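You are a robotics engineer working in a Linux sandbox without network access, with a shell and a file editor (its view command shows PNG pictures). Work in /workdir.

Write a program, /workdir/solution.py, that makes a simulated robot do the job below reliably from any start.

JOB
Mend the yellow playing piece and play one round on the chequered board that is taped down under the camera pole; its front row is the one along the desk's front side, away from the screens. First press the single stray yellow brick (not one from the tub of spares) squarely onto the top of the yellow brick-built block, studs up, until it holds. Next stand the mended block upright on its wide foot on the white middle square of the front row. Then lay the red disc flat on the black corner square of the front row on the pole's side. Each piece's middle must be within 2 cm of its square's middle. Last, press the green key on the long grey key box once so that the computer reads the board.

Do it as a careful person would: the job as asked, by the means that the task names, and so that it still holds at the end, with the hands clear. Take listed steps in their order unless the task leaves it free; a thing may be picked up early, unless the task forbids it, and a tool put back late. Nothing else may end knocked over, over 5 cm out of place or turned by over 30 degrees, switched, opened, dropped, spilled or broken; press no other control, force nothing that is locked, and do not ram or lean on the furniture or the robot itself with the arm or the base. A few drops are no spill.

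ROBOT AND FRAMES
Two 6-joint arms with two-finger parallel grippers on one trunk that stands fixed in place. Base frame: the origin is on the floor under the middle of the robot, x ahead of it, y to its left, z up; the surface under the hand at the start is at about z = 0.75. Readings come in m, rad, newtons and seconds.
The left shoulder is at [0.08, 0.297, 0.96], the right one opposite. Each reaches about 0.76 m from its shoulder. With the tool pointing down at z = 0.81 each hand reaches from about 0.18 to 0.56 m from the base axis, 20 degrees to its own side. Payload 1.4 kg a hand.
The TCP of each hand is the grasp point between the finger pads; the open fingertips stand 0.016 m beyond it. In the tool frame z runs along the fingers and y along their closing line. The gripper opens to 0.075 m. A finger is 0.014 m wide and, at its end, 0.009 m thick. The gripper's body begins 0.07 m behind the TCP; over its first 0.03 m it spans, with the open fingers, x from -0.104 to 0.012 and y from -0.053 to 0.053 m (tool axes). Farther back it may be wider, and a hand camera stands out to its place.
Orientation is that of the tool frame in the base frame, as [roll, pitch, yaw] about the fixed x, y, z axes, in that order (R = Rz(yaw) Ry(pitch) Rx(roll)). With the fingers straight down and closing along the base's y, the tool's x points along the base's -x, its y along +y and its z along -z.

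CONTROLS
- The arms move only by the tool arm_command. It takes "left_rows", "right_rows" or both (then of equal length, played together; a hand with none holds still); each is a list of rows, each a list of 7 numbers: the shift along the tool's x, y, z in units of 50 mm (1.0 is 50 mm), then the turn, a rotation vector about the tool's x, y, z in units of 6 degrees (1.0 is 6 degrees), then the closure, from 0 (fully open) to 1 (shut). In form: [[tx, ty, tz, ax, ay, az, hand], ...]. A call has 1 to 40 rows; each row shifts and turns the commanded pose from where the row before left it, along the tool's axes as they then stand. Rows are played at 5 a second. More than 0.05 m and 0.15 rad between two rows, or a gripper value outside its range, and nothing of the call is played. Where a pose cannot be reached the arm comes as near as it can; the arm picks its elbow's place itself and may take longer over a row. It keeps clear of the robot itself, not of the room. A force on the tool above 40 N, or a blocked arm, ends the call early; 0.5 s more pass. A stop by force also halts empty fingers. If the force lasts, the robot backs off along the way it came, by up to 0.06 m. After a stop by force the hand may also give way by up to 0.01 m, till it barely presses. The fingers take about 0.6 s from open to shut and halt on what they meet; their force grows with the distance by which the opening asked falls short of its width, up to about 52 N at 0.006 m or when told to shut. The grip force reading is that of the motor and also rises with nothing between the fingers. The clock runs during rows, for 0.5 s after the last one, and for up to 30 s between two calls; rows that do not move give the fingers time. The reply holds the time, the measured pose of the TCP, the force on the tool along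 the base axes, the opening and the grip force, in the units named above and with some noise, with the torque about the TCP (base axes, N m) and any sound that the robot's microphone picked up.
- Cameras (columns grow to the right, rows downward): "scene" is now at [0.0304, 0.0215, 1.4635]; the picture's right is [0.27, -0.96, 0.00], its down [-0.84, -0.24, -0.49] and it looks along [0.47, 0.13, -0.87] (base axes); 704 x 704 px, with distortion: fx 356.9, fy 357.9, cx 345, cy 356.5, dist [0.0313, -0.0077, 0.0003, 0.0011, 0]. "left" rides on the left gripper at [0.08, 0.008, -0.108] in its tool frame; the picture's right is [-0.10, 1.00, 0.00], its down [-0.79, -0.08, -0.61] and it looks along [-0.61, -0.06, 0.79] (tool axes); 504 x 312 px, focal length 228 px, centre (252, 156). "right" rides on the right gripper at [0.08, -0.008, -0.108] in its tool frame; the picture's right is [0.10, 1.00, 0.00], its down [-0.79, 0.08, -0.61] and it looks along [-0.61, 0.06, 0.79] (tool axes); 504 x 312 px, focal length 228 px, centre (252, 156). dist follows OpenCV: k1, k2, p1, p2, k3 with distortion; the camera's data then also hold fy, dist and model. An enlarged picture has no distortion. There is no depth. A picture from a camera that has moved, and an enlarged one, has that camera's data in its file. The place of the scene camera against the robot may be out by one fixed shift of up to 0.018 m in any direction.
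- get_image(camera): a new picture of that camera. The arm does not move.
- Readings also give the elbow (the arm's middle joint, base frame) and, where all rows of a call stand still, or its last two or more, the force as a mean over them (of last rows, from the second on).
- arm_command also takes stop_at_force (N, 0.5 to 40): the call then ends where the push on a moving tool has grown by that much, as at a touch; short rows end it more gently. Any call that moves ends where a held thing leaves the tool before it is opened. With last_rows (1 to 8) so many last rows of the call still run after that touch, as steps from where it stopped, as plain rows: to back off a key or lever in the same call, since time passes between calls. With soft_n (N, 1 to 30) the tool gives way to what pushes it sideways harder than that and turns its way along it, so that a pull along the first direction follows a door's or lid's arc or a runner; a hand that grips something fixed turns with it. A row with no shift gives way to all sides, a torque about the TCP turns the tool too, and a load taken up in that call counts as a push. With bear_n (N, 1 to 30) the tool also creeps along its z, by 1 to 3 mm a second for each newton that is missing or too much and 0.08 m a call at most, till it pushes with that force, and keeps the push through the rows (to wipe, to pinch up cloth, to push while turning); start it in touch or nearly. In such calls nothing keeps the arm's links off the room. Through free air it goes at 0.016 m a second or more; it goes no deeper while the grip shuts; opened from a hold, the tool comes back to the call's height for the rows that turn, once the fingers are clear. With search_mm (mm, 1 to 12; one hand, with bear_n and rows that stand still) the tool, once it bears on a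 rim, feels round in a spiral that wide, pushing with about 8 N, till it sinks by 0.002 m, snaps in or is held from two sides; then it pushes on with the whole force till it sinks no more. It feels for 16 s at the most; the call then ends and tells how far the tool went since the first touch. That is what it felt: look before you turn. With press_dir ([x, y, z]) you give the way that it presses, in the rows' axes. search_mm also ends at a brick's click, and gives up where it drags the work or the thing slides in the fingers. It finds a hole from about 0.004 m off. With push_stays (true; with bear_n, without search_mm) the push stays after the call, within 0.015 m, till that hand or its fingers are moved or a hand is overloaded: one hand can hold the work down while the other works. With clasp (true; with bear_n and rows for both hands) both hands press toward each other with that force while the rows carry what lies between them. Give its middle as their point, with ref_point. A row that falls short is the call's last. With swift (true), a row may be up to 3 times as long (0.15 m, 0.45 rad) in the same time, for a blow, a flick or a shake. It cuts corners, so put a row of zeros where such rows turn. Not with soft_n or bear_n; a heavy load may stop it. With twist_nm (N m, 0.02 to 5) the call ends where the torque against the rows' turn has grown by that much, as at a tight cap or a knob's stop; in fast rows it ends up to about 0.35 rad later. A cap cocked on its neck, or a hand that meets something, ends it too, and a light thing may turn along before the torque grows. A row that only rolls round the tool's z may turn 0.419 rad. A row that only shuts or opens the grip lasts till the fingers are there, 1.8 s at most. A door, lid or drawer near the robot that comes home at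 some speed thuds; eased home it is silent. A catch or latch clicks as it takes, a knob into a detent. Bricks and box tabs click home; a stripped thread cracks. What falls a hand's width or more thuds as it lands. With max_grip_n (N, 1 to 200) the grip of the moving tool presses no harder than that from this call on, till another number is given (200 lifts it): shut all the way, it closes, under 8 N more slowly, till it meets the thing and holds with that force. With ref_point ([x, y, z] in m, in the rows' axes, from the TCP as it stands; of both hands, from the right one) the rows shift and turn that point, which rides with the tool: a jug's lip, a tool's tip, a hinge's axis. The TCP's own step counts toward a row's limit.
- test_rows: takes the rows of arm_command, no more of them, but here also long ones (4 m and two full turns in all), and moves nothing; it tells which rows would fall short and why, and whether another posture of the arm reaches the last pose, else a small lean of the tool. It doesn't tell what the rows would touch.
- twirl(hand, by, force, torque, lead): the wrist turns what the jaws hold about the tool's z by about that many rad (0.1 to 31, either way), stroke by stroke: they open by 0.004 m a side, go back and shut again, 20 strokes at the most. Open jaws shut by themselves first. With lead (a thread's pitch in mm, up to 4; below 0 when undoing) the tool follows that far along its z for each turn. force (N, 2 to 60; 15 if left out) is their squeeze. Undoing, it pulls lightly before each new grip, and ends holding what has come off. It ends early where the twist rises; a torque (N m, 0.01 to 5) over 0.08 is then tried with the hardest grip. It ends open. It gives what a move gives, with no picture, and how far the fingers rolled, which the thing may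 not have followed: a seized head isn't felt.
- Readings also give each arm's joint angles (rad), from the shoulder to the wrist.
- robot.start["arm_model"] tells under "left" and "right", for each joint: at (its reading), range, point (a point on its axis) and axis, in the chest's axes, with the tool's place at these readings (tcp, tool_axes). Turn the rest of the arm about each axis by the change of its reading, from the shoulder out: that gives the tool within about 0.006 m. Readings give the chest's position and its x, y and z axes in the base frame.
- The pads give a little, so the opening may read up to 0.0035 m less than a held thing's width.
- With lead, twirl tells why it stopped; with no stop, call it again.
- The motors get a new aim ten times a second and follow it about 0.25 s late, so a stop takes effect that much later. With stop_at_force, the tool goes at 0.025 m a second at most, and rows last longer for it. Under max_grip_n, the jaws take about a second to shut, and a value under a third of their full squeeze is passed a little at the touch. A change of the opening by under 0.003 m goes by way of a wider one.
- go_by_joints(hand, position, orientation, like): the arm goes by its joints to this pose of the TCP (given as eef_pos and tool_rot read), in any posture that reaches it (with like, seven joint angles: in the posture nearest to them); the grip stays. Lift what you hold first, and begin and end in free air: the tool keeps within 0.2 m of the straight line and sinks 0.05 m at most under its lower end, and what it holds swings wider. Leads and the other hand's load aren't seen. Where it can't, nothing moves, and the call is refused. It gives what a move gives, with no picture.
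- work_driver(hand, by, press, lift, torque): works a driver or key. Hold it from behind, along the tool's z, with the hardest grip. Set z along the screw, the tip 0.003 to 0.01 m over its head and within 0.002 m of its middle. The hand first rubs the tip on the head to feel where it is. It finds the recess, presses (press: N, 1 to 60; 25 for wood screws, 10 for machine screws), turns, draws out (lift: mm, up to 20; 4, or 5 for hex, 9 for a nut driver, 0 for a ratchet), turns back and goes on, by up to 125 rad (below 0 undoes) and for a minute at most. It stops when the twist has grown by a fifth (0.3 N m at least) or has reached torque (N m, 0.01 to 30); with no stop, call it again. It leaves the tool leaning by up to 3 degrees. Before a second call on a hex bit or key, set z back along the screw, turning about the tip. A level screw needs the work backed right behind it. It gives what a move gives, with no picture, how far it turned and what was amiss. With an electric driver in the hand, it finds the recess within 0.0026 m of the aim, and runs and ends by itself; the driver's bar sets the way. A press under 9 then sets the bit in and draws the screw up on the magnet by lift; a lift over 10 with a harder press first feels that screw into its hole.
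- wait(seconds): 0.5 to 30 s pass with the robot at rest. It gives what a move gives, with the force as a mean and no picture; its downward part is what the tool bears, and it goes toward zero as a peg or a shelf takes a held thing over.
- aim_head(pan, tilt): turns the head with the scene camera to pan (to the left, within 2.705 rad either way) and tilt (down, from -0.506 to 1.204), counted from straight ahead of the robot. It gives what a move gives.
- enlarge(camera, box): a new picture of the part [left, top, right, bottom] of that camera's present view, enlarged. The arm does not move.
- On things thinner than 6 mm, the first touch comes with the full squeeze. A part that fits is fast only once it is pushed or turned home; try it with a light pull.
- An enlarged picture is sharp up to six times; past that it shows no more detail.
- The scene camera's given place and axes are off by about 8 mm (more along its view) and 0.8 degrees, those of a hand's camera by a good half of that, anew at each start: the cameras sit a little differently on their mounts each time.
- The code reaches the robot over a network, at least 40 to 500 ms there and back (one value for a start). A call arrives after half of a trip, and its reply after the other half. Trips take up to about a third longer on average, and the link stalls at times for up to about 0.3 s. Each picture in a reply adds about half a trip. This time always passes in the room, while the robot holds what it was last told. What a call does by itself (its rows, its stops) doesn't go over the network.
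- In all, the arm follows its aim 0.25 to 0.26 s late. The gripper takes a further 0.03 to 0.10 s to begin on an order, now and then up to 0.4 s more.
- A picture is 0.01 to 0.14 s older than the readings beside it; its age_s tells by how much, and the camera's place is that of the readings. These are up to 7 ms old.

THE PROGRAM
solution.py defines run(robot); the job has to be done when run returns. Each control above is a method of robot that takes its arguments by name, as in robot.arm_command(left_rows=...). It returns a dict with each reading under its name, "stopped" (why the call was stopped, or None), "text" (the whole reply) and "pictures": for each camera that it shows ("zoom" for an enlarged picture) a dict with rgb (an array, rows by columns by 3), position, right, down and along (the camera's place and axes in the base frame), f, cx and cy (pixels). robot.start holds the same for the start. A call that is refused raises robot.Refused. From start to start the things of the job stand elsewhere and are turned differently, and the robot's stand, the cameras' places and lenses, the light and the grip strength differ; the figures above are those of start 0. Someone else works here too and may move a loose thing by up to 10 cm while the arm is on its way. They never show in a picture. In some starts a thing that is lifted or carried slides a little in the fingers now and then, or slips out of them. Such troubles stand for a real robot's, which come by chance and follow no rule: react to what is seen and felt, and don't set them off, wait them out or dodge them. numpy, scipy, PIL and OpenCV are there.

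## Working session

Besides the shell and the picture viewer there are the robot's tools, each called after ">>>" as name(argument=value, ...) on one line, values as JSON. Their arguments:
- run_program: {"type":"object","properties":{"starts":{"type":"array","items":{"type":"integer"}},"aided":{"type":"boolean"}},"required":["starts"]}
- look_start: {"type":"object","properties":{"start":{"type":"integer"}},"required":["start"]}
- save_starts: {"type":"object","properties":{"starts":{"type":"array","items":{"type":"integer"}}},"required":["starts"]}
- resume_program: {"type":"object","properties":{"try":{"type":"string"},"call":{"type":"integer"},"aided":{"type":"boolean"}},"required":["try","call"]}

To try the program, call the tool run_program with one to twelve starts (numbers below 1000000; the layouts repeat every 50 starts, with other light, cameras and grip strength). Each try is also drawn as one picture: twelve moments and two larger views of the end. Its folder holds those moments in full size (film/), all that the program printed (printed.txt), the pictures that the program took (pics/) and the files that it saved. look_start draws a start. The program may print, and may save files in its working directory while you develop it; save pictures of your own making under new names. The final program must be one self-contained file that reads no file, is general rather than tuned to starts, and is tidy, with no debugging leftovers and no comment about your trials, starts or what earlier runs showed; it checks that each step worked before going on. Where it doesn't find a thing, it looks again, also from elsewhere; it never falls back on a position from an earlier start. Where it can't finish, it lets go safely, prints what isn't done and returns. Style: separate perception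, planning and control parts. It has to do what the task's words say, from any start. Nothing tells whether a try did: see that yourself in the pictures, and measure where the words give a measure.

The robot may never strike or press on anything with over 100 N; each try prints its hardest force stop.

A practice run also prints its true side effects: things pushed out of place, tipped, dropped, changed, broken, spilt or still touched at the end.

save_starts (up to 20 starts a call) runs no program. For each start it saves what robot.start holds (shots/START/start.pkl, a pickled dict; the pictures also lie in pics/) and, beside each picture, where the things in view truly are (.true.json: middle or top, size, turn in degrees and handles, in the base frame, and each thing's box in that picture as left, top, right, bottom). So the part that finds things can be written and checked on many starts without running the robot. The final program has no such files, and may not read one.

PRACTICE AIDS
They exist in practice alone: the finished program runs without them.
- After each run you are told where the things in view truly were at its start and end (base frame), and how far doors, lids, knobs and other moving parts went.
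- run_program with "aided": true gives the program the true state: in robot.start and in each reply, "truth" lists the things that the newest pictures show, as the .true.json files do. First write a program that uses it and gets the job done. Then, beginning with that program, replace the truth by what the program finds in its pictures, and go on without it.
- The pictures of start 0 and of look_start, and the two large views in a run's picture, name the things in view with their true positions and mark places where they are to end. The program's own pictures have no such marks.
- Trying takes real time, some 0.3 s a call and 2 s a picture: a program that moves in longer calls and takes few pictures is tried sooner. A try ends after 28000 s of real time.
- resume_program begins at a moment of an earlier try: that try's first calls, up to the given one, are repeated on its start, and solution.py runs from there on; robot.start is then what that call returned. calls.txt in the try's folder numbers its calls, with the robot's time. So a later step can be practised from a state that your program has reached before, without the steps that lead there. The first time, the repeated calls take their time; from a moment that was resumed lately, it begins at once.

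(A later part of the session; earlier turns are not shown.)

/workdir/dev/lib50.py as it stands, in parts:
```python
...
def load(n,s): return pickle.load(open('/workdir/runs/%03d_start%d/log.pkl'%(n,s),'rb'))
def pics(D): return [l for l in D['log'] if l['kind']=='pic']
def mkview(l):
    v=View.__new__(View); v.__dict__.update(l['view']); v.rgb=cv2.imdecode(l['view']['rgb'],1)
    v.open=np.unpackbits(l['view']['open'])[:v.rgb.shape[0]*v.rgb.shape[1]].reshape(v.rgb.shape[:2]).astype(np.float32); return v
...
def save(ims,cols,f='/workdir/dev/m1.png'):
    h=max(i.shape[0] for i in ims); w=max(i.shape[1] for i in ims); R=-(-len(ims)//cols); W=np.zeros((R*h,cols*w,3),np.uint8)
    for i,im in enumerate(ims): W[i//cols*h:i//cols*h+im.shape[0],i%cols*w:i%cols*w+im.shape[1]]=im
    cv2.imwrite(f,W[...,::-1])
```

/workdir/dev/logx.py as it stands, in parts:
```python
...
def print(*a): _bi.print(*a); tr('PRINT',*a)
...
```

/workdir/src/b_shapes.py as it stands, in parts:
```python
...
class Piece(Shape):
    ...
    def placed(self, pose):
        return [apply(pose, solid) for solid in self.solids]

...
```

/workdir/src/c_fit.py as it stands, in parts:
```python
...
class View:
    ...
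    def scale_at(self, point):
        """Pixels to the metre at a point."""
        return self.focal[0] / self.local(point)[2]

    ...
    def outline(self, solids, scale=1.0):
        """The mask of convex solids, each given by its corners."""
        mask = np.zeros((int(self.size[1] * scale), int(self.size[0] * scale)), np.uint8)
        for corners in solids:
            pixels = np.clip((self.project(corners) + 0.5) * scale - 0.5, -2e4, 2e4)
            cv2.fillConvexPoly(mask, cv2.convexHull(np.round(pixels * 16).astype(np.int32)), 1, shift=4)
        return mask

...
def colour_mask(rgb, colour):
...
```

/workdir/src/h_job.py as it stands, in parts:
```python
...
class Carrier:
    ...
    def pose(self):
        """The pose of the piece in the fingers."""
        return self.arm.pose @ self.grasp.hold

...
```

```bash
cd /workdir; cat src/d_find.py
```

```text
# ======================================================================================
# Perception: finding the things
# ======================================================================================

SEARCH_RADIUS = 0.9                            # around the robot's base
BLIND_STRIP = 0.205                            # nearer than this, the robot's foot hides things from the head
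LOOSE_GAP = 1.25 * MM                          # under a brick that lies on the studs without being pressed home


def is_taped(view, board):
    """Whether strips of tape stick out beside the paper's corners."""
    ends = np.array([[[*(corner[:2] * (PAPER + offset * MM)), 0] for offset in (np.r_[4, -7], np.r_[-7, 4])]
                     for corner in CORNERS[::2]])
    grey = cv2.GaussianBlur(view.rgb.mean(2).astype(np.float32), (0, 0), 1)
    white = np.median(view.values_at(grey, apply(board, PATTERN_POINTS[PATTERN_WHITE > 0])))
    return (view.values_at(grey, apply(board, ends)).min(1) > 0.45 * white).sum() >= 2


def find_taped_board(camera):
    """The taped board's pose, but for quarter turns, or None."""
    grid = np.arange(-SEARCH_RADIUS, SEARCH_RADIUS, 14 * MM)
    spots = np.array([(x, y, BOARD_LEVEL) for x in grid for y in grid if x > 0.1 and np.hypot(x, y) < SEARCH_RADIUS])
    poses = np.concatenate([[turn(Z * yaw)] * len(spots) for yaw in np.arange(6) * 15 * DEG])
    poses[:, :3, 3] = np.tile(spots, (6, 1))
    scores = pattern_scores(camera.look(), poses)
    while scores.max() > 0.4:
        guess = poses[scores.argmax()]
        scores[np.linalg.norm(poses[:, :3, 3] - guess[:3, 3], axis=1) < 0.12] = 0
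        view = camera.look(guess[:3, 3], 0.32)
        board = fit_board(view, guess, (15 * MM, 20 * MM))
        if board is not None and is_taped(view, board):
            return board
    return None


def find_green_key(camera):
    """The pose of the row of keys that begins with a green one, or None."""
    fits = [(KEY_MERIT, None)]
    for spot in colour_spots(camera.look(), "green", Z * (KEY_BOX_LEVEL + KEY_HEIGHT)):
        if np.hypot(*spot[:2]) < SEARCH_RADIUS:
            view = camera.look(spot, 0.2)
            guesses = [shift(spot - Z * KEY_HEIGHT) @ turn(Z * yaw) for yaw in np.arange(0, 360, 3) * DEG]
            fits.append(EdgeFitter(view).search(KEYS, guesses, 6 * MM))
    return max(fits, key=lambda fit: fit[0])[1]


def facing_front(board, keys):
    """The board turned so that its rows run along the desk, like the keys, and row -1 is in front."""
    back = np.cross(Z, keys[:3, 0])
    back *= np.sign(back @ board[:3, 3])
    return max((board @ turn(Z * quarter * np.pi / 2) for quarter in range(4)), key=lambda pose: pose[:3, 0] @ back)


def find_pole(view, board):
    """The foot of the dark upright pole beside the board, in the board's frame, or None."""
    feet = np.r_[np.arange(-0.2, -0.11, 2 * MM), np.arange(0.11, 0.2, 2 * MM)][:, None] * Y
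    axes = apply(board, feet)[:, None] + np.linspace(0.04, 0.36, 60)[:, None] * Z
    across = unit(np.cross(axes - view.origin, Z))
    light = np.log(view.rgb.mean(2).astype(np.float32) + 10)
    left, core_left, core, core_right, right = (view.values_at(light, axes + across * offset * MM)
                                                for offset in (-17, -6, 0, 6, 17))
    ridge = np.clip(np.minimum(left, right) - np.median([core_left, core, core_right], 0), -0.3, 0.5).mean(1)
    return feet[ridge.argmax()] if ridge.max() > 0.2 else None


def is_on_board(spots, board):
    return (abs(apply(inverse(board), spots)[..., :2]) < PAPER + 20 * MM).all(-1)


def gap_to_mat(spots, board):
    """How far the nearest of some spots is in front of the mat, whose edge can prop a piece up on one side."""
    return -apply(inverse(board), spots)[..., 0].max() - MAT_FRONT


def put_on_desk(view, piece, pose, board, lift=0.0):
    """The pose moved along the line of sight until the piece rests on the desk or the board, or so much higher."""
    middle = apply(pose, piece.middle)
    level = (BOARD_LEVEL if is_on_board(middle, board) else DESK_LEVEL) + lift
    sight = middle - view.origin
    return shift(sight * (level - piece.bottom(pose)) / sight[2]) @ pose


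def lies_alone(view, spot, board):
    """Whether a spot has bare desk or the board around it, not the wall of a tub or a panel."""
    grey = view.rgb.min(2).astype(np.float32)
    black, white = np.percentile(view.values_at(grey, apply(board, PATTERN_POINTS)), [30, 85])
    around = spot + circle(36) * np.arange(8, 76, 2)[:, None, None] * MM
    is_bare = (view.values_at(grey, around) < black + 0.15 * (white - black)) | is_on_board(around, board)
    return is_on_board(spot, board) or is_bare.all(0).mean() > 1 / 3


def in_plain_sight(view, spot, board):
    is_near = np.hypot(*spot[:2]) < SEARCH_RADIUS and apply(inverse(board), spot)[0] < PAPER[0]
    return spot[0] > BLIND_STRIP and is_near and lies_alone(view, spot, board)


def in_blind_strip(view, spot, board):
    return spot[0] < BLIND_STRIP + 40 * MM and level_distance(spot, view.origin) < 0.3


def close_views(camera, whole, colour, board, wanted):
    """Each wanted spot of a colour in a camera's whole view, with an enlarged view of it."""
    for spot in colour_spots(whole, colour, Z * (DESK_LEVEL + 10 * MM)):
        if wanted(whole, spot, board):
            yield spot - Z * 10 * MM, camera.look(spot, 0.12)


def fit_level(view, piece, spot, board, tilt_error):
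    """The pose of a piece that lies level near a spot, or None, and the evidence for it."""
    pose, evidence = fit_piece(view, piece, piece.resting_poses(spot), 30 * MM, tilt_error)
    if pose is None or abs(piece.bottom(pose) - DESK_LEVEL) > 35 * MM:
        return None, 0.0
    return put_on_desk(view, piece, turned_about(pose, -piece.slant(pose), view.origin), board), evidence


def fit_propped(view, piece, spot, board):
    """Like `fit_level`, for bricks that stand with one side on the edge of the mat."""
    if piece is DISC or abs(gap_to_mat(spot, board)) > 25 * MM:
        return None, 0.0
    pose, evidence = fit_piece(view, piece, piece.resting_poses(spot), 30 * MM, 9 * DEG)
    if pose is None or not is_upright(pose):
        return None, 0.0
    pose = put_on_desk(view, piece, pose, board)
    return (pose, evidence) if gap_to_mat(apply(pose, piece.corners), board) < 0 else (None, 0.0)


def find_pieces(camera, board, wanted):
    """Every way, as evidence, piece and pose, in which a loose piece fits a spot in view that is wanted."""
    whole, fits = camera.look(), []
    for colour, pieces in (("yellow", (BRICK, BLOCK, MENDED)), ("red", (DISC,))):
        for (spot, view), piece in itertools.product(close_views(camera, whole, colour, board, wanted), pieces):
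            ways = fit_level(view, piece, spot, board, camera.tilt_error), fit_propped(view, piece, spot, board)
            fits += [(evidence, piece, pose) for pose, evidence in ways if pose is not None]
    return fits


def find_heap(camera, board, wanted):
    """Like `find_pieces`, for a brick that lies on the block or against it.
    One of the two is fitted leniently, and the other has to explain the rest of their patch."""
    fits = []
    for spot, view in close_views(camera, camera.look(), "yellow", board, wanted):
        for first, second in itertools.permutations((BRICK, BLOCK)):
            pair = {first: fit_piece(view, first, first.resting_poses(spot), 30 * MM, merit=0.3)}
            if pair[first][0] is None:
                continue
            rest = view.without(first.placed(pair[first][0]))
            pair[second] = fit_piece(rest, second, second.resting_poses(spot), 30 * MM, merit=0.55)
            if pair[second][0] is None:
                continue
            brick, block = pair[BRICK][0], pair[BLOCK][0]
            is_on_top = BRICK.bottom(brick) > BLOCK.bottom(block) + 15 * MM
            lifts = {BRICK: is_on_top * (BLOCK.top(block) - BLOCK.bottom(block)), BLOCK: 0}
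            fits += [(evidence, piece, put_on_desk(view, piece, pose, board, lifts[piece]))
                     for piece, (pose, evidence) in pair.items()]
    return fits


def explain_fits(fits, priors):
    """The poses of the set of pieces that explains the fits best, or None if one of that set is missing.

    `priors` gives for each possible set the evidence that it has to begin with.
    """
    explanations = []
    for pieces, total in priors.items():
        found = {}
        for evidence, piece, pose in sorted(fits, key=lambda fit: -fit[0]):
            alike = [apply(found[other], other.middle) for other in found if other.colour == piece.colour]
            is_apart = all(np.linalg.norm(apply(pose, piece.middle) - middle) > 19 * MM for middle in alike)
            if piece in pieces and piece not in found and is_apart:
                found[piece], total = pose, total + evidence
        explanations.append((total, found if len(found) == len(pieces) else None))
    return max(explanations, key=lambda explanation: explanation[0])[1]


def spots_near(view, colour, point):
    """The patches of a colour near a point whose height is known better than its place, the nearest first."""
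    weights = np.array([1, 1, 4])
    remoteness = lambda spot: np.linalg.norm((spot - point) * weights)
    return sorted((spot for spot in colour_spots(view, colour, point, weights) if remoteness(spot) < 80 * MM),
                  key=remoteness)


def sight_piece(camera, piece, expected, hidden=()):
    """A piece's pose as a hand camera sees it within some centimetres of a rough pose, or None."""
    middle = apply(expected, piece.middle)
    for spot in spots_near(camera.look(hidden=hidden), piece.colour, middle):
        view = camera.look(spot, 0.1, hidden)
        guesses = [shift(spot - middle + unit(spot - view.origin) * depth) @ turned_about(expected, Z * yaw, middle)
                   for yaw in steps_within(min(20 * DEG, piece.symmetry), 10 * DEG)
                   for depth in steps_within(32 * MM, 8 * MM)]
        pose, _ = fit_piece(view, piece, guesses, 20 * MM, tilt=4 * DEG, depth=5 * MM)
        if pose is not None:
            return pose
    return None


def shows_tilt(piece, pose, eye):
    """A disc seen square on, like bricks whose tops are seen edge on, looks much the same when tilted a little."""
    steepness = unit(eye - apply(pose, Z * piece.height)) @ pose[:3, 2]
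    if piece is DISC:
        return steepness < np.cos(16 * DEG)
    return steepness > np.sin(16 * DEG) or not is_upright(pose)


def track_piece(camera, piece, guesses, hidden=()):
    """A piece's pose as a hand camera sees it close to one of the guesses or else farther off, or None."""
    middles = apply(np.array(guesses), [piece.middle])[:, 0]
    view = camera.look(middles.mean(0), piece.span + 8 * MM + np.ptp(middles[:, 2]) / 2, hidden)
    tilt = 3 * DEG if shows_tilt(piece, guesses[0], view.origin) else 0
    fits = [fit_piece(view, piece, [guess], 8 * MM, tilt, depth=4 * MM) for guess in guesses]
    pose, _ = max(fits, key=lambda fit: fit[1])
    return sight_piece(camera, piece, guesses[0], hidden) if pose is None else pose


def squared(piece, hold, axis):
    """A hold as it is when the pads lie flat on the piece."""
    line = hold[:3, :3] @ axis
    return turned_about(hold, np.cross(line, Y * np.sign(line[1])), apply(hold, piece.middle))


def gauge_hold(camera, tool, piece, grasp):
    """How a piece sits in the fingers, as its pose in the tool frame, or None if it is not seen there."""
    is_askew = lambda hold: piece is not DISC and abs(hold[1, :3] @ grasp.axis) < np.cos(7 * DEG)
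    holds = [squared(piece, grasp.hold, grasp.axis)] + [grasp.hold] * int(is_askew(grasp.hold))
    near, far = ([tool @ turned_about(hold, Y * angle, Z * 10 * MM) for hold in holds for angle in angles]
                 for angles in (steps_within(6 * DEG, 3 * DEG), steps_within(48 * DEG, 6 * DEG)))
    view = camera.look(apply(tool @ grasp.hold, piece.middle), piece.span + 14 * MM)
    edges = EdgeFitter(view)
    fits = [edges.search(piece, near, 3 * MM)]
    if not shows_tilt(piece, tool @ grasp.hold, view.origin):
        score, pose = EdgeFitter(view, may_tilt=False).search(piece, [tool @ holds[0]], 3 * MM)
        fits.append((score + 0.08, pose))
    if max(score for score, _ in fits) < 0.7:
        slid, _ = fit_piece(view, piece, far, 14 * MM, tilt=3 * DEG, depth=4 * MM)
        fits += [] if slid is None else [(edges.score(piece, slid) - 0.04, slid)]
    for score, pose in sorted(fits, key=lambda fit: -fit[0]):
        hold = inverse(tool) @ pose
        if score > HELD_MERIT and abs(apply(hold, piece.middle)[1]) < 4 * MM:
            return hold if is_askew(hold) and is_askew(grasp.hold) else squared(piece, hold, grasp.axis)
    return None


def gauge_seat(camera, brick, block, seat):
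    """The block's pose and how far off its seat the brick is that rests on it, or None.

    Depth is the least sure part of a fit, so it is taken from the fact that the two touch.
    """
    view = camera.look(apply(block, MENDED.middle), MENDED.span + 8 * MM)
    score, brick = EdgeFitter(view).search(BRICK, [brick], 2 * MM)
    block, _ = fit_piece(view.without(BRICK.placed(brick)), BLOCK, [block], 8 * MM, tilt=3 * DEG, depth=4 * MM)
    if block is None or score < HELD_MERIT:
        return None
    placed, eye = inverse(block @ seat) @ brick, apply(inverse(block @ seat), view.origin)
    depth_error = eye * (placed[2, 3] - LOOSE_GAP) / eye[2]
    return block @ seat @ shift(depth_error) @ inverse(seat), difference(shift(-depth_error) @ placed, np.eye(4))


def sight_keys(camera, expected):
    """The pose of the row of keys as a hand camera sees it near a rough pose, or None."""
    cap = apply(expected, Z * KEY_HEIGHT)
    for spot in spots_near(camera.look(), "green", cap):
        view = camera.look(spot + expected[:3, 0] * KEY_PITCH / 2, 0.12)
        guesses = poses_around(KEYS, shift(spot - cap) @ expected, view.origin, 4 * DEG, 6 * DEG, 24 * MM)
        merit, keys = EdgeFitter(view).search(KEYS, guesses, 5 * MM)
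        if merit > KEY_MERIT:
            return keys
    return None
```

```bash
cd /workdir; cat > dev/t60.py <<'E'
exec(open('/workdir/dev/lib50.py').read())
P=pics(load(58,184)); ims=[]
for k in (10,11,13,14,16,80):
    v=mkview(P[k]); m=colour_mask(v.rgb,'yellow')
    im=v.rgb.copy(); im[v.open==0]=im[v.open==0]//2+[0,0,60]
    im2=v.rgb.copy(); im2[m>0]=[255,0,255]
    ims+=[im,im2]
    print(k,v.origin*1e3,v.pose[:3,2])
v=mkview(P[14]); print(cv2.GaussianBlur(v.rgb,(0,0),2)[80:220:20,180:340:20].reshape(-1,8,3).transpose(0,2,1))
save(ims,4)
E
python3 dev/t60.py; cat src/b_shapes.py | sed -n 1,181p | grep -n -A22 "def gripper_solids"
```

```text
10 [265.72 283.22 982.49] [-0.05 -0.61 -0.79]
11 [265.72 283.22 982.49] [-0.05 -0.61 -0.79]
13 [193.27  96.36 956.03] [ 0.15 -0.04 -0.99]
14 [166.06  90.35 932.71] [ 0.11 -0.04 -0.99]
16 [166.06  90.35 932.71] [ 0.11 -0.04 -0.99]
80 [165.4   90.7  933.11] [ 0.12 -0.03 -0.99]
[[[ 33  58  78  75  52  50  47  84]
  [ 29  44  56  55  37  35  33  81]
  [ 26  22  22  18  12   7   6  79]]

 [[ 95  65  56  26  56  56  75  64]
  [ 75  47  40  16  39  40  60  57]
  [ 48  20  16   7   8  14  36  51]]

 [[ 41  48  60  57  57  50  61  54]
  [ 28  33  46  43  42  36  46  41]
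  [  8   9  24  20  16  13  23  21]]

 [[ 60  63  73  64  52  54  57  48]
  [ 44  47  56  48  38  39  42  35]
  [ 19  26  29  25  17  19  20  14]]

 [[ 83  78  74  69  62  63  61  67]
  [ 63  58  56  52  45  48  45  51]
  [ 29  25  27  24  14  25  21  21]]

 [[ 91  88  99  87  91  89  56  63]
  [ 68  67  77  66  68  66  43  44]
  [ 25  25  31  27  19  24  24  14]]

 [[126 112 111  61  48  95  94  95]
  [ 96  83  84  44  33  70  69  73]
  [ 29  22  27  18   6  21  25  37]]]
177:def gripper_solids(tool, opening):
178-    """The corners of the two fingers and of the body behind them, for masking what they hide."""
179-    finger = np.r_[FINGER_EDGES.reshape(-1, 3), [[-45 * MM, 18 * MM, -52 * MM]]] + Y * opening / 2
180-    body = (CORNERS * [55, 53, 20] + [-47, 0, -75]) * MM
181-    return [apply(tool, solid) for solid in (finger, finger * [1, -1, 1], body)]
```

View /workdir/dev/m1.png

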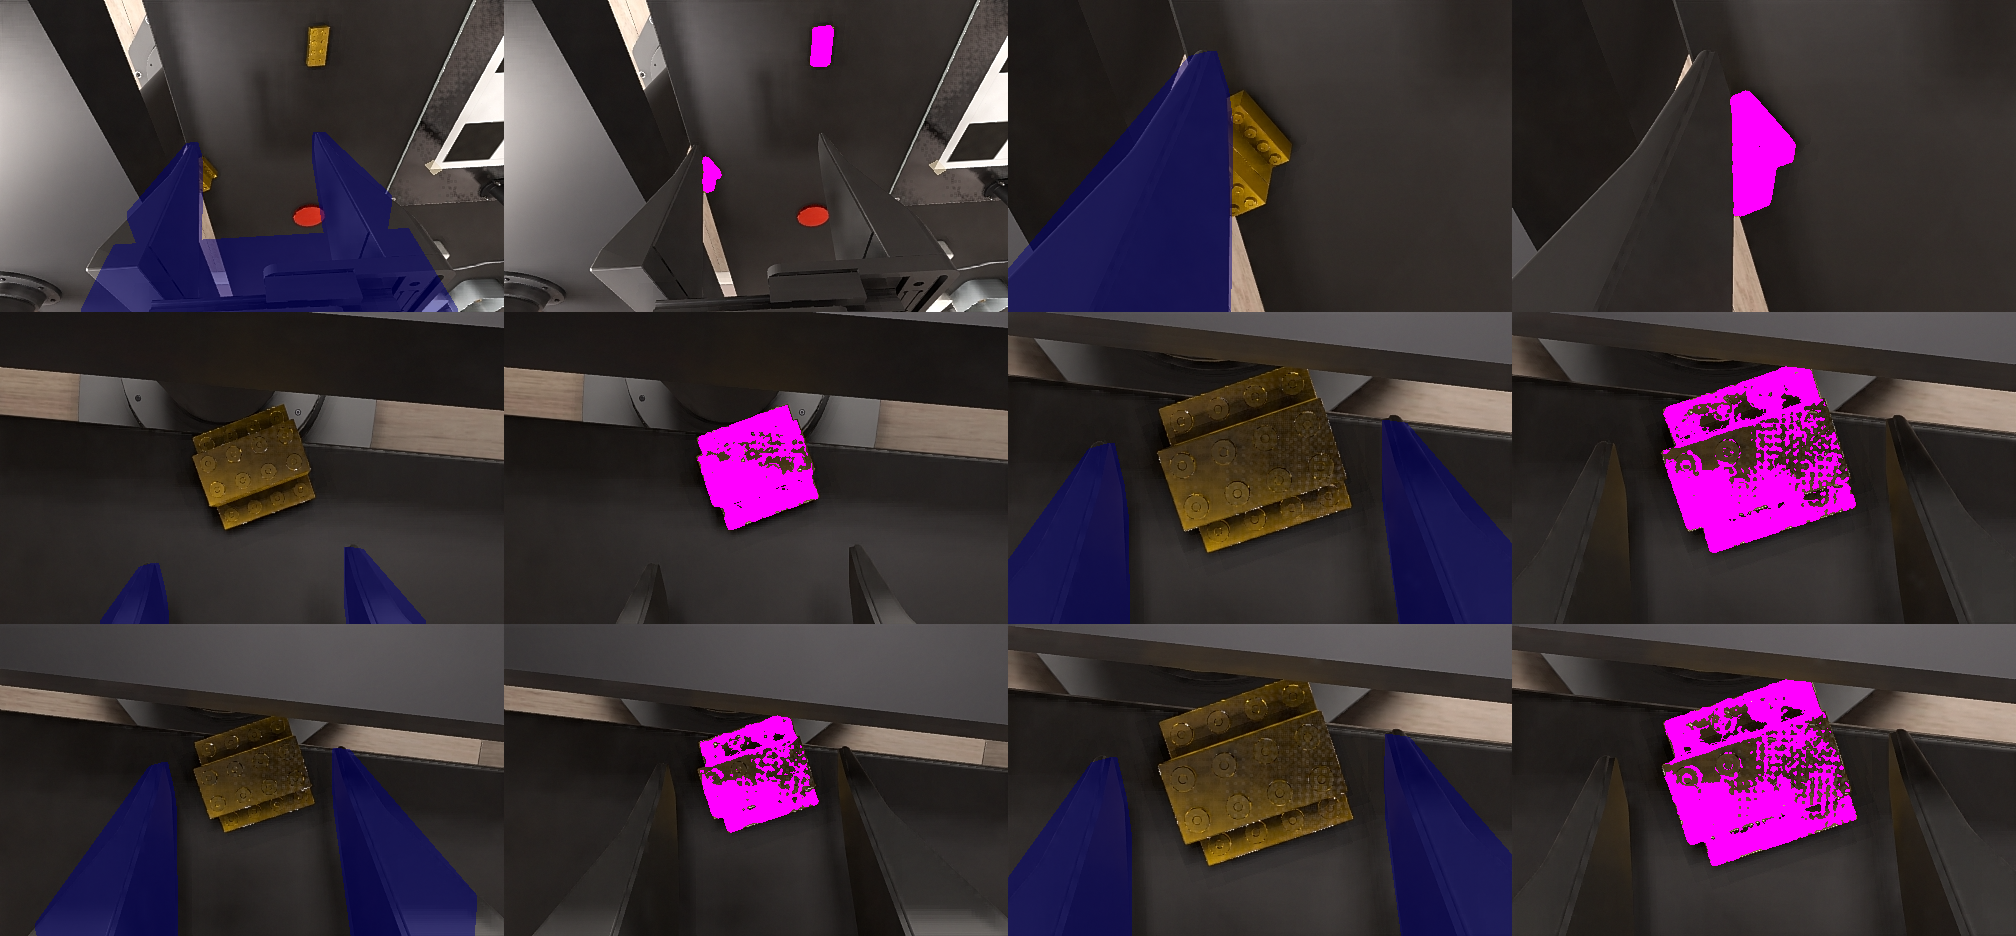

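```bash
cd /workdir; cat runs/05[5-8]_*/trace.txt | grep -E "track_piece|sight_piece" | grep -v DISC | grep -oE " o[0-9.]+" | sort | uniq -c | head -30; grep -E "(track_piece|sight_piece) e" runs/05[5-8]_*/trace.txt | grep -E " o0\.[4-7]" | cut -c1-150; grep -E "(track_piece|sight_piece).*NONE" runs/05[5-8]_*/trace.txt | cut -c1-150; grep -l strip_views runs/05[5-8]_*/trace.txt; cat dev/logx.py | head -120
```

```text
      1  o0.63
      1  o0.64
      1  o0.66
      1  o0.70
      1  o0.74
      1  o0.76
      3  o0.80
      2  o0.81
      4  o0.82
      2  o0.84
      1  o0.85
      6  o0.86
      5  o0.87
     14  o0.88
     27  o0.89
     67  o0.90
    116  o0.91
    118  o0.92
    128  o0.93
     90  o0.94
     57  o0.95
      8  o0.96
runs/055_start111/trace.txt: p64 track_piece e32 o0.77 up1.0 DISC 0.82 [319.9  70.7 746.6  -2.3   0.6  -0. ]
runs/055_start111/trace.txt: p65 track_piece e22 o0.72 up1.0 DISC 0.81 [320.3  71.9 746.4  -2.2   0.4  -0. ]
runs/055_start123/trace.txt: p44 track_piece e30 o0.78 up1.0 DISC 0.80 [ 329.7 -149.1  763.4   -4.7    1.8   -0.2]
runs/055_start123/trace.txt: p45 track_piece e17 o0.69 up1.0 DISC 0.79 [ 330.3 -148.4  762.7   -4.5    1.9   -0.2]
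runs/055_start132/trace.txt: p43 track_piece e35 o0.79 up1.0 DISC 0.85 [487.4  -4.3 742.9   0.6   3.6   0. ]
runs/055_start132/trace.txt: p44 track_piece e35 o0.78 up1.0 DISC 0.85 [487.4  -3.8 743.2   0.4   3.6   0. ]
runs/055_start132/trace.txt: p45 track_piece e33 o0.79 up1.0 DISC 0.82 [488.2  -3.6 742.6   0.6   3.4   0. ]
runs/055_start49/trace.txt: p45 track_piece e33 o0.79 up1.0 DISC 0.81 [ 355.6 -163.8  750.3    1.6   -0.4   -0. ]
runs/055_start49/trace.txt: p46 track_piece e23 o0.74 up1.0 DISC 0.81 [ 356.  -164.7  749.7    1.4   -0.6   -0. ]
runs/055_start99/trace.txt: p50 track_piece e28 o0.75 up1.0 DISC 0.82 [ 356.2 -165.7  749.     2.    -0.4   -0. ]
runs/056_start151/trace.txt: p15 track_piece e26 o0.66 up1.0 BRICK 0.74 [269.4 231.3 751.4   1.4  -0.   90. ]
runs/056_start151/trace.txt: p45 sight_piece e32 o0.74 up1.0 DISC 0.89 [216.3 -48.8 754.    0.6   2.   -0. ]
runs/056_start151/trace.txt: p57 track_piece e16 o0.66 up1.0 DISC 0.86 [307.1 116.7 752.    0.8  -0.2  -0. ]
runs/056_start151/trace.txt: p58 track_piece e12 o0.63 up1.0 DISC 0.83 [306.7 115.5 751.1   0.5   0.4  -0. ]
runs/056_start155/trace.txt: p43 track_piece e12 o0.63 up1.0 DISC 0.77 [423.2 -63.6 752.5  -0.2  -1.1   0. ]
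runs/056_start155/trace.txt: p44 track_piece e12 o0.61 up1.0 DISC 0.76 [423.2 -64.1 752.1   0.   -1.4  -0. ]
runs/056_start160/trace.txt: p42 track_piece e25 o0.76 up1.0 DISC 0.79 [ 432.7 -271.5  752.2    3.6   -3.1    0.1]
runs/056_start160/trace.txt: p43 track_piece e19 o0.70 up1.0 DISC 0.78 [ 432.7 -271.7  753.2    3.6   -3.     0.1]
runs/056_start160/trace.txt: p44 track_piece e14 o0.63 up1.0 DISC 0.78 [ 432.3 -272.2  752.3    3.9   -3.2    0.1]
runs/057_start168/trace.txt: p52 sight_piece e26 o0.73 up1.0 DISC 0.80 [ 450.2 -166.4  752.    -1.5    0.1   -0. ]
runs/057_start168/trace.txt: p53 track_piece e10 o0.61 up1.0 DISC 0.75 [ 450.8 -165.8  750.9   -1.4    0.3   -0. ]
runs/057_start168/trace.txt: p54 track_piece e10 o0.59 up1.0 DISC 0.74 [ 451.5 -166.   750.9   -1.6    0.2   -0. ]
runs/057_start171/trace.txt: p33 track_piece e89 o0.74 up1.0 MENDED 0.72 [328.7  66.9 751.2  -1.7   2.  140.2]
runs/057_start177/trace.txt: p24 track_piece e51 o0.76 up1.0 BLOCK 0.59 [232.4 210.5 752.1   0.6   3.4 105.1]
runs/058_start184/trace.txt: p37 sight_piece e20 o0.64 up-0.2 BLOCK 0.79 [168.   82.7 773.3 -23.   51.  -65.5]
runs/058_start184/trace.txt: p80 track_piece e36 o0.63 up1.0 BLOCK 0.73 [178.6  87.3 750.9   0.7  -0.3 114.2]
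runs/058_start184/trace.txt: p81 track_piece e50 o0.70 up1.0 BLOCK 0.73 [178.6  86.9 750.3   0.7  -0.4 114.1]
runs/058_start187/trace.txt: p50 track_piece e28 o0.72 up1.0 DISC 0.81 [432.6  -5.3 752.1  -0.6  -1.6   0. ]
runs/058_start189/trace.txt: p45 track_piece e22 o0.71 up1.0 DISC 0.79 [ 402.4 -147.5  755.2    1.    -3.6   -0.1]
runs/058_start189/trace.txt: p46 track_piece e21 o0.72 up1.0 DISC 0.78 [ 401.9 -147.4  755.5    1.1   -3.6   -0.1]
runs/058_start189/trace.txt: p47 track_piece e17 o0.62 up1.0 DISC 0.78 [ 401.9 -146.4  754.9    1.1   -3.5   -0.1]
runs/055_start113/trace.txt: p29 track_piece BLOCK NONE ['0.52']
runs/055_start93/trace.txt: p39 track_piece BLOCK NONE ['0.51']
runs/056_start152/trace.txt: p43 track_piece BLOCK NONE ['0.53']
runs/057_start168/trace.txt: p31 track_piece BLOCK NONE ['0.55']
runs/057_start171/trace.txt: p25 track_piece BLOCK NONE ['0.48']
runs/057_start172/trace.txt: p25 track_piece BLOCK NONE ['0.50']
runs/058_start184/trace.txt: p14 track_piece BLOCK NONE ['0.72']
runs/058_start184/trace.txt: p16 sight_piece BLOCK NONE ['0.68']
runs/058_start184/trace.txt: p46 track_piece BLOCK NONE ['0.72']
runs/058_start184/trace.txt: p48 sight_piece BLOCK NONE ['0.67']
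runs/058_start184/trace.txt: p63 track_piece BLOCK NONE ['0.71']
runs/058_start184/trace.txt: p65 sight_piece BLOCK NONE ['0.69']
runs/058_start188/trace.txt: p28 track_piece BLOCK NONE ['0.49']
runs/056_start152/trace.txt
runs/056_start159/trace.txt
runs/057_start169/trace.txt
runs/058_start184/trace.txt
# appended to the program for development only
import pickle as _pk, time as _tm, sys as _sys, builtins as _bi, traceback as _tb
np.set_printoptions(precision=1,suppress=True,linewidth=200)
LOG=[]; _F=open('trace.txt','w'); _ST={}
def tr(*a): _bi.print(*a,file=_F,flush=True)
def print(*a): _bi.print(*a); tr('PRINT',*a)
def desc(T): return np.r_[T[:3,3]*1e3,np.degrees([-T[1,2],T[0,2],heading(T[:3,0])])]
def mmdeg(d): return np.r_[d[:3]*1e3,np.degrees(d[3:])]
def _who(k=2,n=3):
    f=_sys._getframe(k); o=[]
    while f and len(o)<n:
        if f.f_code.co_name not in('follow','move','act','look','<lambda>','w','<genexpr>','close_views'): o.append(f.f_code.co_name)
        f=f.f_back
    return '<'.join(o)
_act=Link.act
def act(self,control,**k):
    r=_act(self,control,**k); LOG.append(dict(kind='move',control=control,args=k,r={a:b for a,b in r.items() if a not in('pictures','truth','arm_model')})); _ST['n']=_ST.get('n',0)+1
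    a=_sys._getframe(1).f_locals.get('self')
    if isinstance(a,Arm): tr('  m%d %s %s t%.0f'%(_ST['n'],a.side[0],_who(2,2),r['time']),a.pose[:3,3]*1e3,'F%.1f op%.1f'%(a.force,a.opening*1e3),r['stopped'] or '',r.get('heard') or '',' '.join(x[x.find('(row'):] for x in r['text'].split('\n') if 'out of reach' in x))
    elif r.get('heard'): tr('HEARD',r['heard'])
    if r.get('heard') or r['stopped']: _bi.print('t%.0f'%r['time'],_who(2,2),r.get('heard') or '',(r['stopped'] or '')[:80])
    return r
Link.act=act
_pic=Link.picture
def picture(self,*a):
    _ST["n"]=_ST.get("n",0)+1
    r=self.robot.get_image(camera=a[0]) if len(a)<2 or a[1] is None else self.robot.enlarge(camera=a[0],box=[float(e) for e in a[1]])
    if r.get("heard"): tr("HEARD in picture",r["heard"])
    return r["pictures"][a[0] if len(a)<2 or a[1] is None else "zoom"]
Link.picture=picture
_look=Camera.look
def look(self,*a,**k):
    v=_look(self,*a,**k); d=dict(v.__dict__); d['open']=np.packbits(v.open>0); d['rgb']=cv2.imencode('.png',v.rgb)[1]
    arm=getattr(self,'arm',None)
    LOG.append(dict(kind='pic',i=sum(l['kind']=='pic' for l in LOG),cam=self.name,tag=_who(2,1),view=d,tool=arm and arm.pose,opening=arm and arm.opening,time=self.link.readings['time'],fits=[],calls=[],at=a[:2])); v.log=LOG[-1]; return v
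Camera.look=look
def _name(s): return ([k for k,v in globals().items() if v is s]+[k for k,v in globals().items() if isinstance(v,Piece) and v.name==getattr(s,'name',0)])[0]
def _note(view,shape,s,T,what):
    if hasattr(view,'log'):
        view.log['fits'].append((s,T,_name(shape),view.project(apply(T,shape.visible_edges(T,view.origin)[0])))); tr(' p%d %s %s %s %.2f'%(view.log['i'],view.log['tag'],what,_name(shape),s),desc(T))
_fp=fit_piece
def fit_piece(view,piece,*a,**k):
    _ST['in']=[]; T,e=_fp(view,piece,*a,**k); c=_ST.pop('in'); view.log['calls'].append(('fit_piece',_name(piece),a,k))
    if T is None: tr(' p%d %s %s NONE'%(view.log['i'],view.log['tag'],_name(piece)),['%.2f'%x for x,_ in c])
    else: _note(view,piece,[x for x,t in c if t is T][0],T,'e%.0f o%.2f up%.1f'%(e,OutlineFitter(view,piece.colour,T[:3,3]).score(piece,T),T[2,2]))
    return T,e
_fb=fit_board
def fit_board(view,*a):
    T=_fb(view,*a); view.log['calls'].append(('fit_board','BOARD',a,{}))
    if T is None: tr(' p%d board NONE'%view.log['i'])
    else: _note(view,BOARD,EdgeFitter(view).score(BOARD,T),T,'board')
    return T
_search=EdgeFitter.search
def search(self,shape,*a,**k):
    s,T=_search(self,shape,*a,**k)
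    if 'in' in _ST: _ST['in'].append((s,T))
    else: self.view.log['calls'].append(('search',_name(shape),a,k)); _note(self.view,shape,s,T,'edges')
    return s,T
EdgeFitter.search=search
def _wrap(name,show):
    f=globals()[name]
    def w(*a,**k):
        r=f(*a,**k); tr(name,None if r is None else show(r)); return r
    globals()[name]=w
_wrap('gauge_hold',lambda H:desc(FINGERS_DOWN@H)); _wrap('find_pole',lambda p:p*1e3); _wrap('is_taped',str)
_wrap('explain_fits',lambda d:'; '.join('%s %s'%(p.name,desc(T)) for p,T in d.items()))
_wrap('plan_transfer',lambda t:'%s %s m%.2f w%.0f hold %s goal %s'%(t.piece.name,t.side,t.merit,t.grasp.width*1e3,desc(FINGERS_DOWN@t.grasp.hold)[3:],desc(t.goal)))
_wrap('calibrate_mount',lambda T:T[:3,3]*1e3); _wrap('facing_front',desc)
_run=run
def run(robot):
    t0=_tm.process_time()
    try: _run(robot)
    except Exception: tr(_tb.format_exc()); raise
    finally: tr('cpu %.0f'%(_tm.process_time()-t0)); _pk.dump(dict(log=LOG,start=robot.start),open('log.pkl','wb'))
_wrap('gauge_seat',lambda r:mmdeg(r[1]))
```

```bash
cd /workdir; cat > dev/t61.py <<'E'
exec(open('/workdir/dev/lib50.py').read())
ims=[]
for n,s,k,c in ((57,168,54,'red'),(56,155,44,'red'),(56,160,44,'red'),(58,189,47,'red'),(56,151,58,'red'),(56,151,15,'yellow'),(57,171,33,'yellow'),(57,177,24,'yellow')):
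    v=mkview(pics(load(n,s))[k]); m=colour_mask(v.rgb,c)
    im2=v.rgb.copy(); im2[m>0]=[255,0,255]; im2[v.open==0]=im2[v.open==0]//2+[0,0,60]
    ims+=[v.rgb,im2]
save(ims,4)
E
python3 dev/t61.py
```

```text
(no output)
```

View /workdir/dev/m1.png

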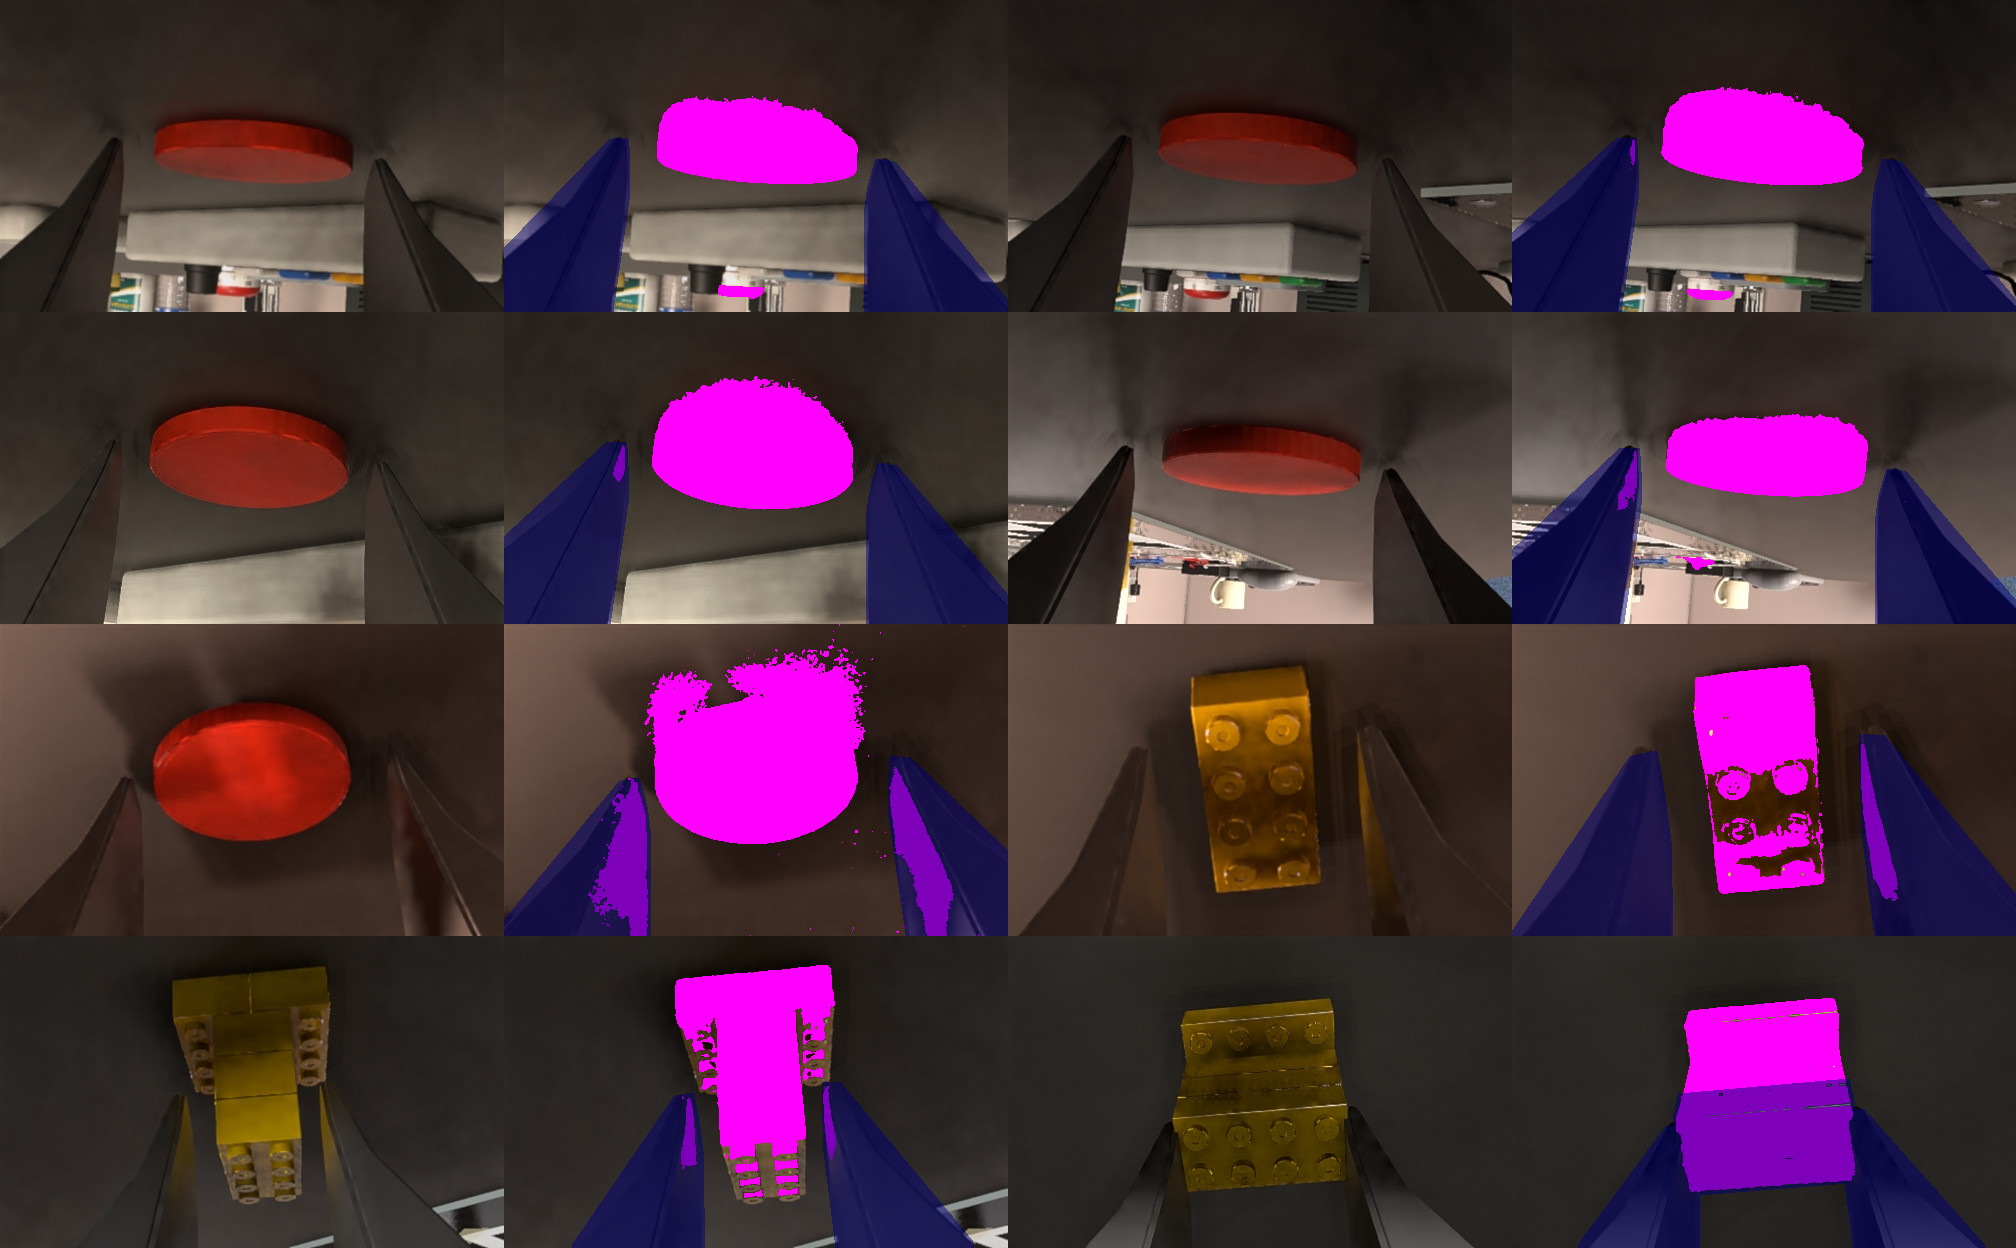

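```bash
cd /workdir; du -sh runs; cat > dev/t62.py <<'E'
exec(open('/workdir/dev/lib50.py').read())
out=[]; rng=np.random.default_rng(0); seen=set()
for d in sorted(glob.glob('runs/0[3-5]*_start*'),reverse=True):
    s=int(d.split('start')[1].split('_')[0])
    if s in seen: continue
    try: D=pickle.load(open(d+'/log.pkl','rb')); P=pics(D)
    except Exception as e: continue
    seen.add(s)
    for k,l in enumerate(P):
        if l['tag'] not in('track_piece','sight_piece','find_pieces') or not l['fits']: continue
        f=max(l['fits'],key=lambda f:f[0]*len(f[3])**0.5)
        if f[2] not in('BRICK','BLOCK','MENDED','DISC') or f[0]<0.6 or f[1][2,2]<0.95: continue
        try: v=mkview(l)
        except Exception: continue
        pc=globals()[f[2]]; T=f[1]
        ins=v.outline(pc.placed(T)); r=max(int(2.5e-3*v.scale_at(T[:3,3])),2)
        core=cv2.erode(ins,np.ones((3,3),np.uint8)); rim=cv2.dilate(ins,np.ones((2*r+3,)*2,np.uint8))-cv2.dilate(ins,np.ones((5,5),np.uint8))
        im=cv2.GaussianBlur(v.rgb.astype(np.float32),(0,0),0.7)
        a,b=im[(core>0)&(v.open>0)],im[(rim>0)&(v.open>0)]
        if len(a)<50 or len(b)<50: continue
        out.append((d[5:],k,l['tag'],f[2],a[rng.integers(len(a),size=300)],b[rng.integers(len(b),size=300)]))
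pickle.dump(out,open('dev/px.pkl','wb')); print(len(out),len(seen))
E
time python3 dev/t62.py
```

```text
13G	runs
3222 115
real	1m3.162s
user	0m41.623s
sys	0m19.860s
```

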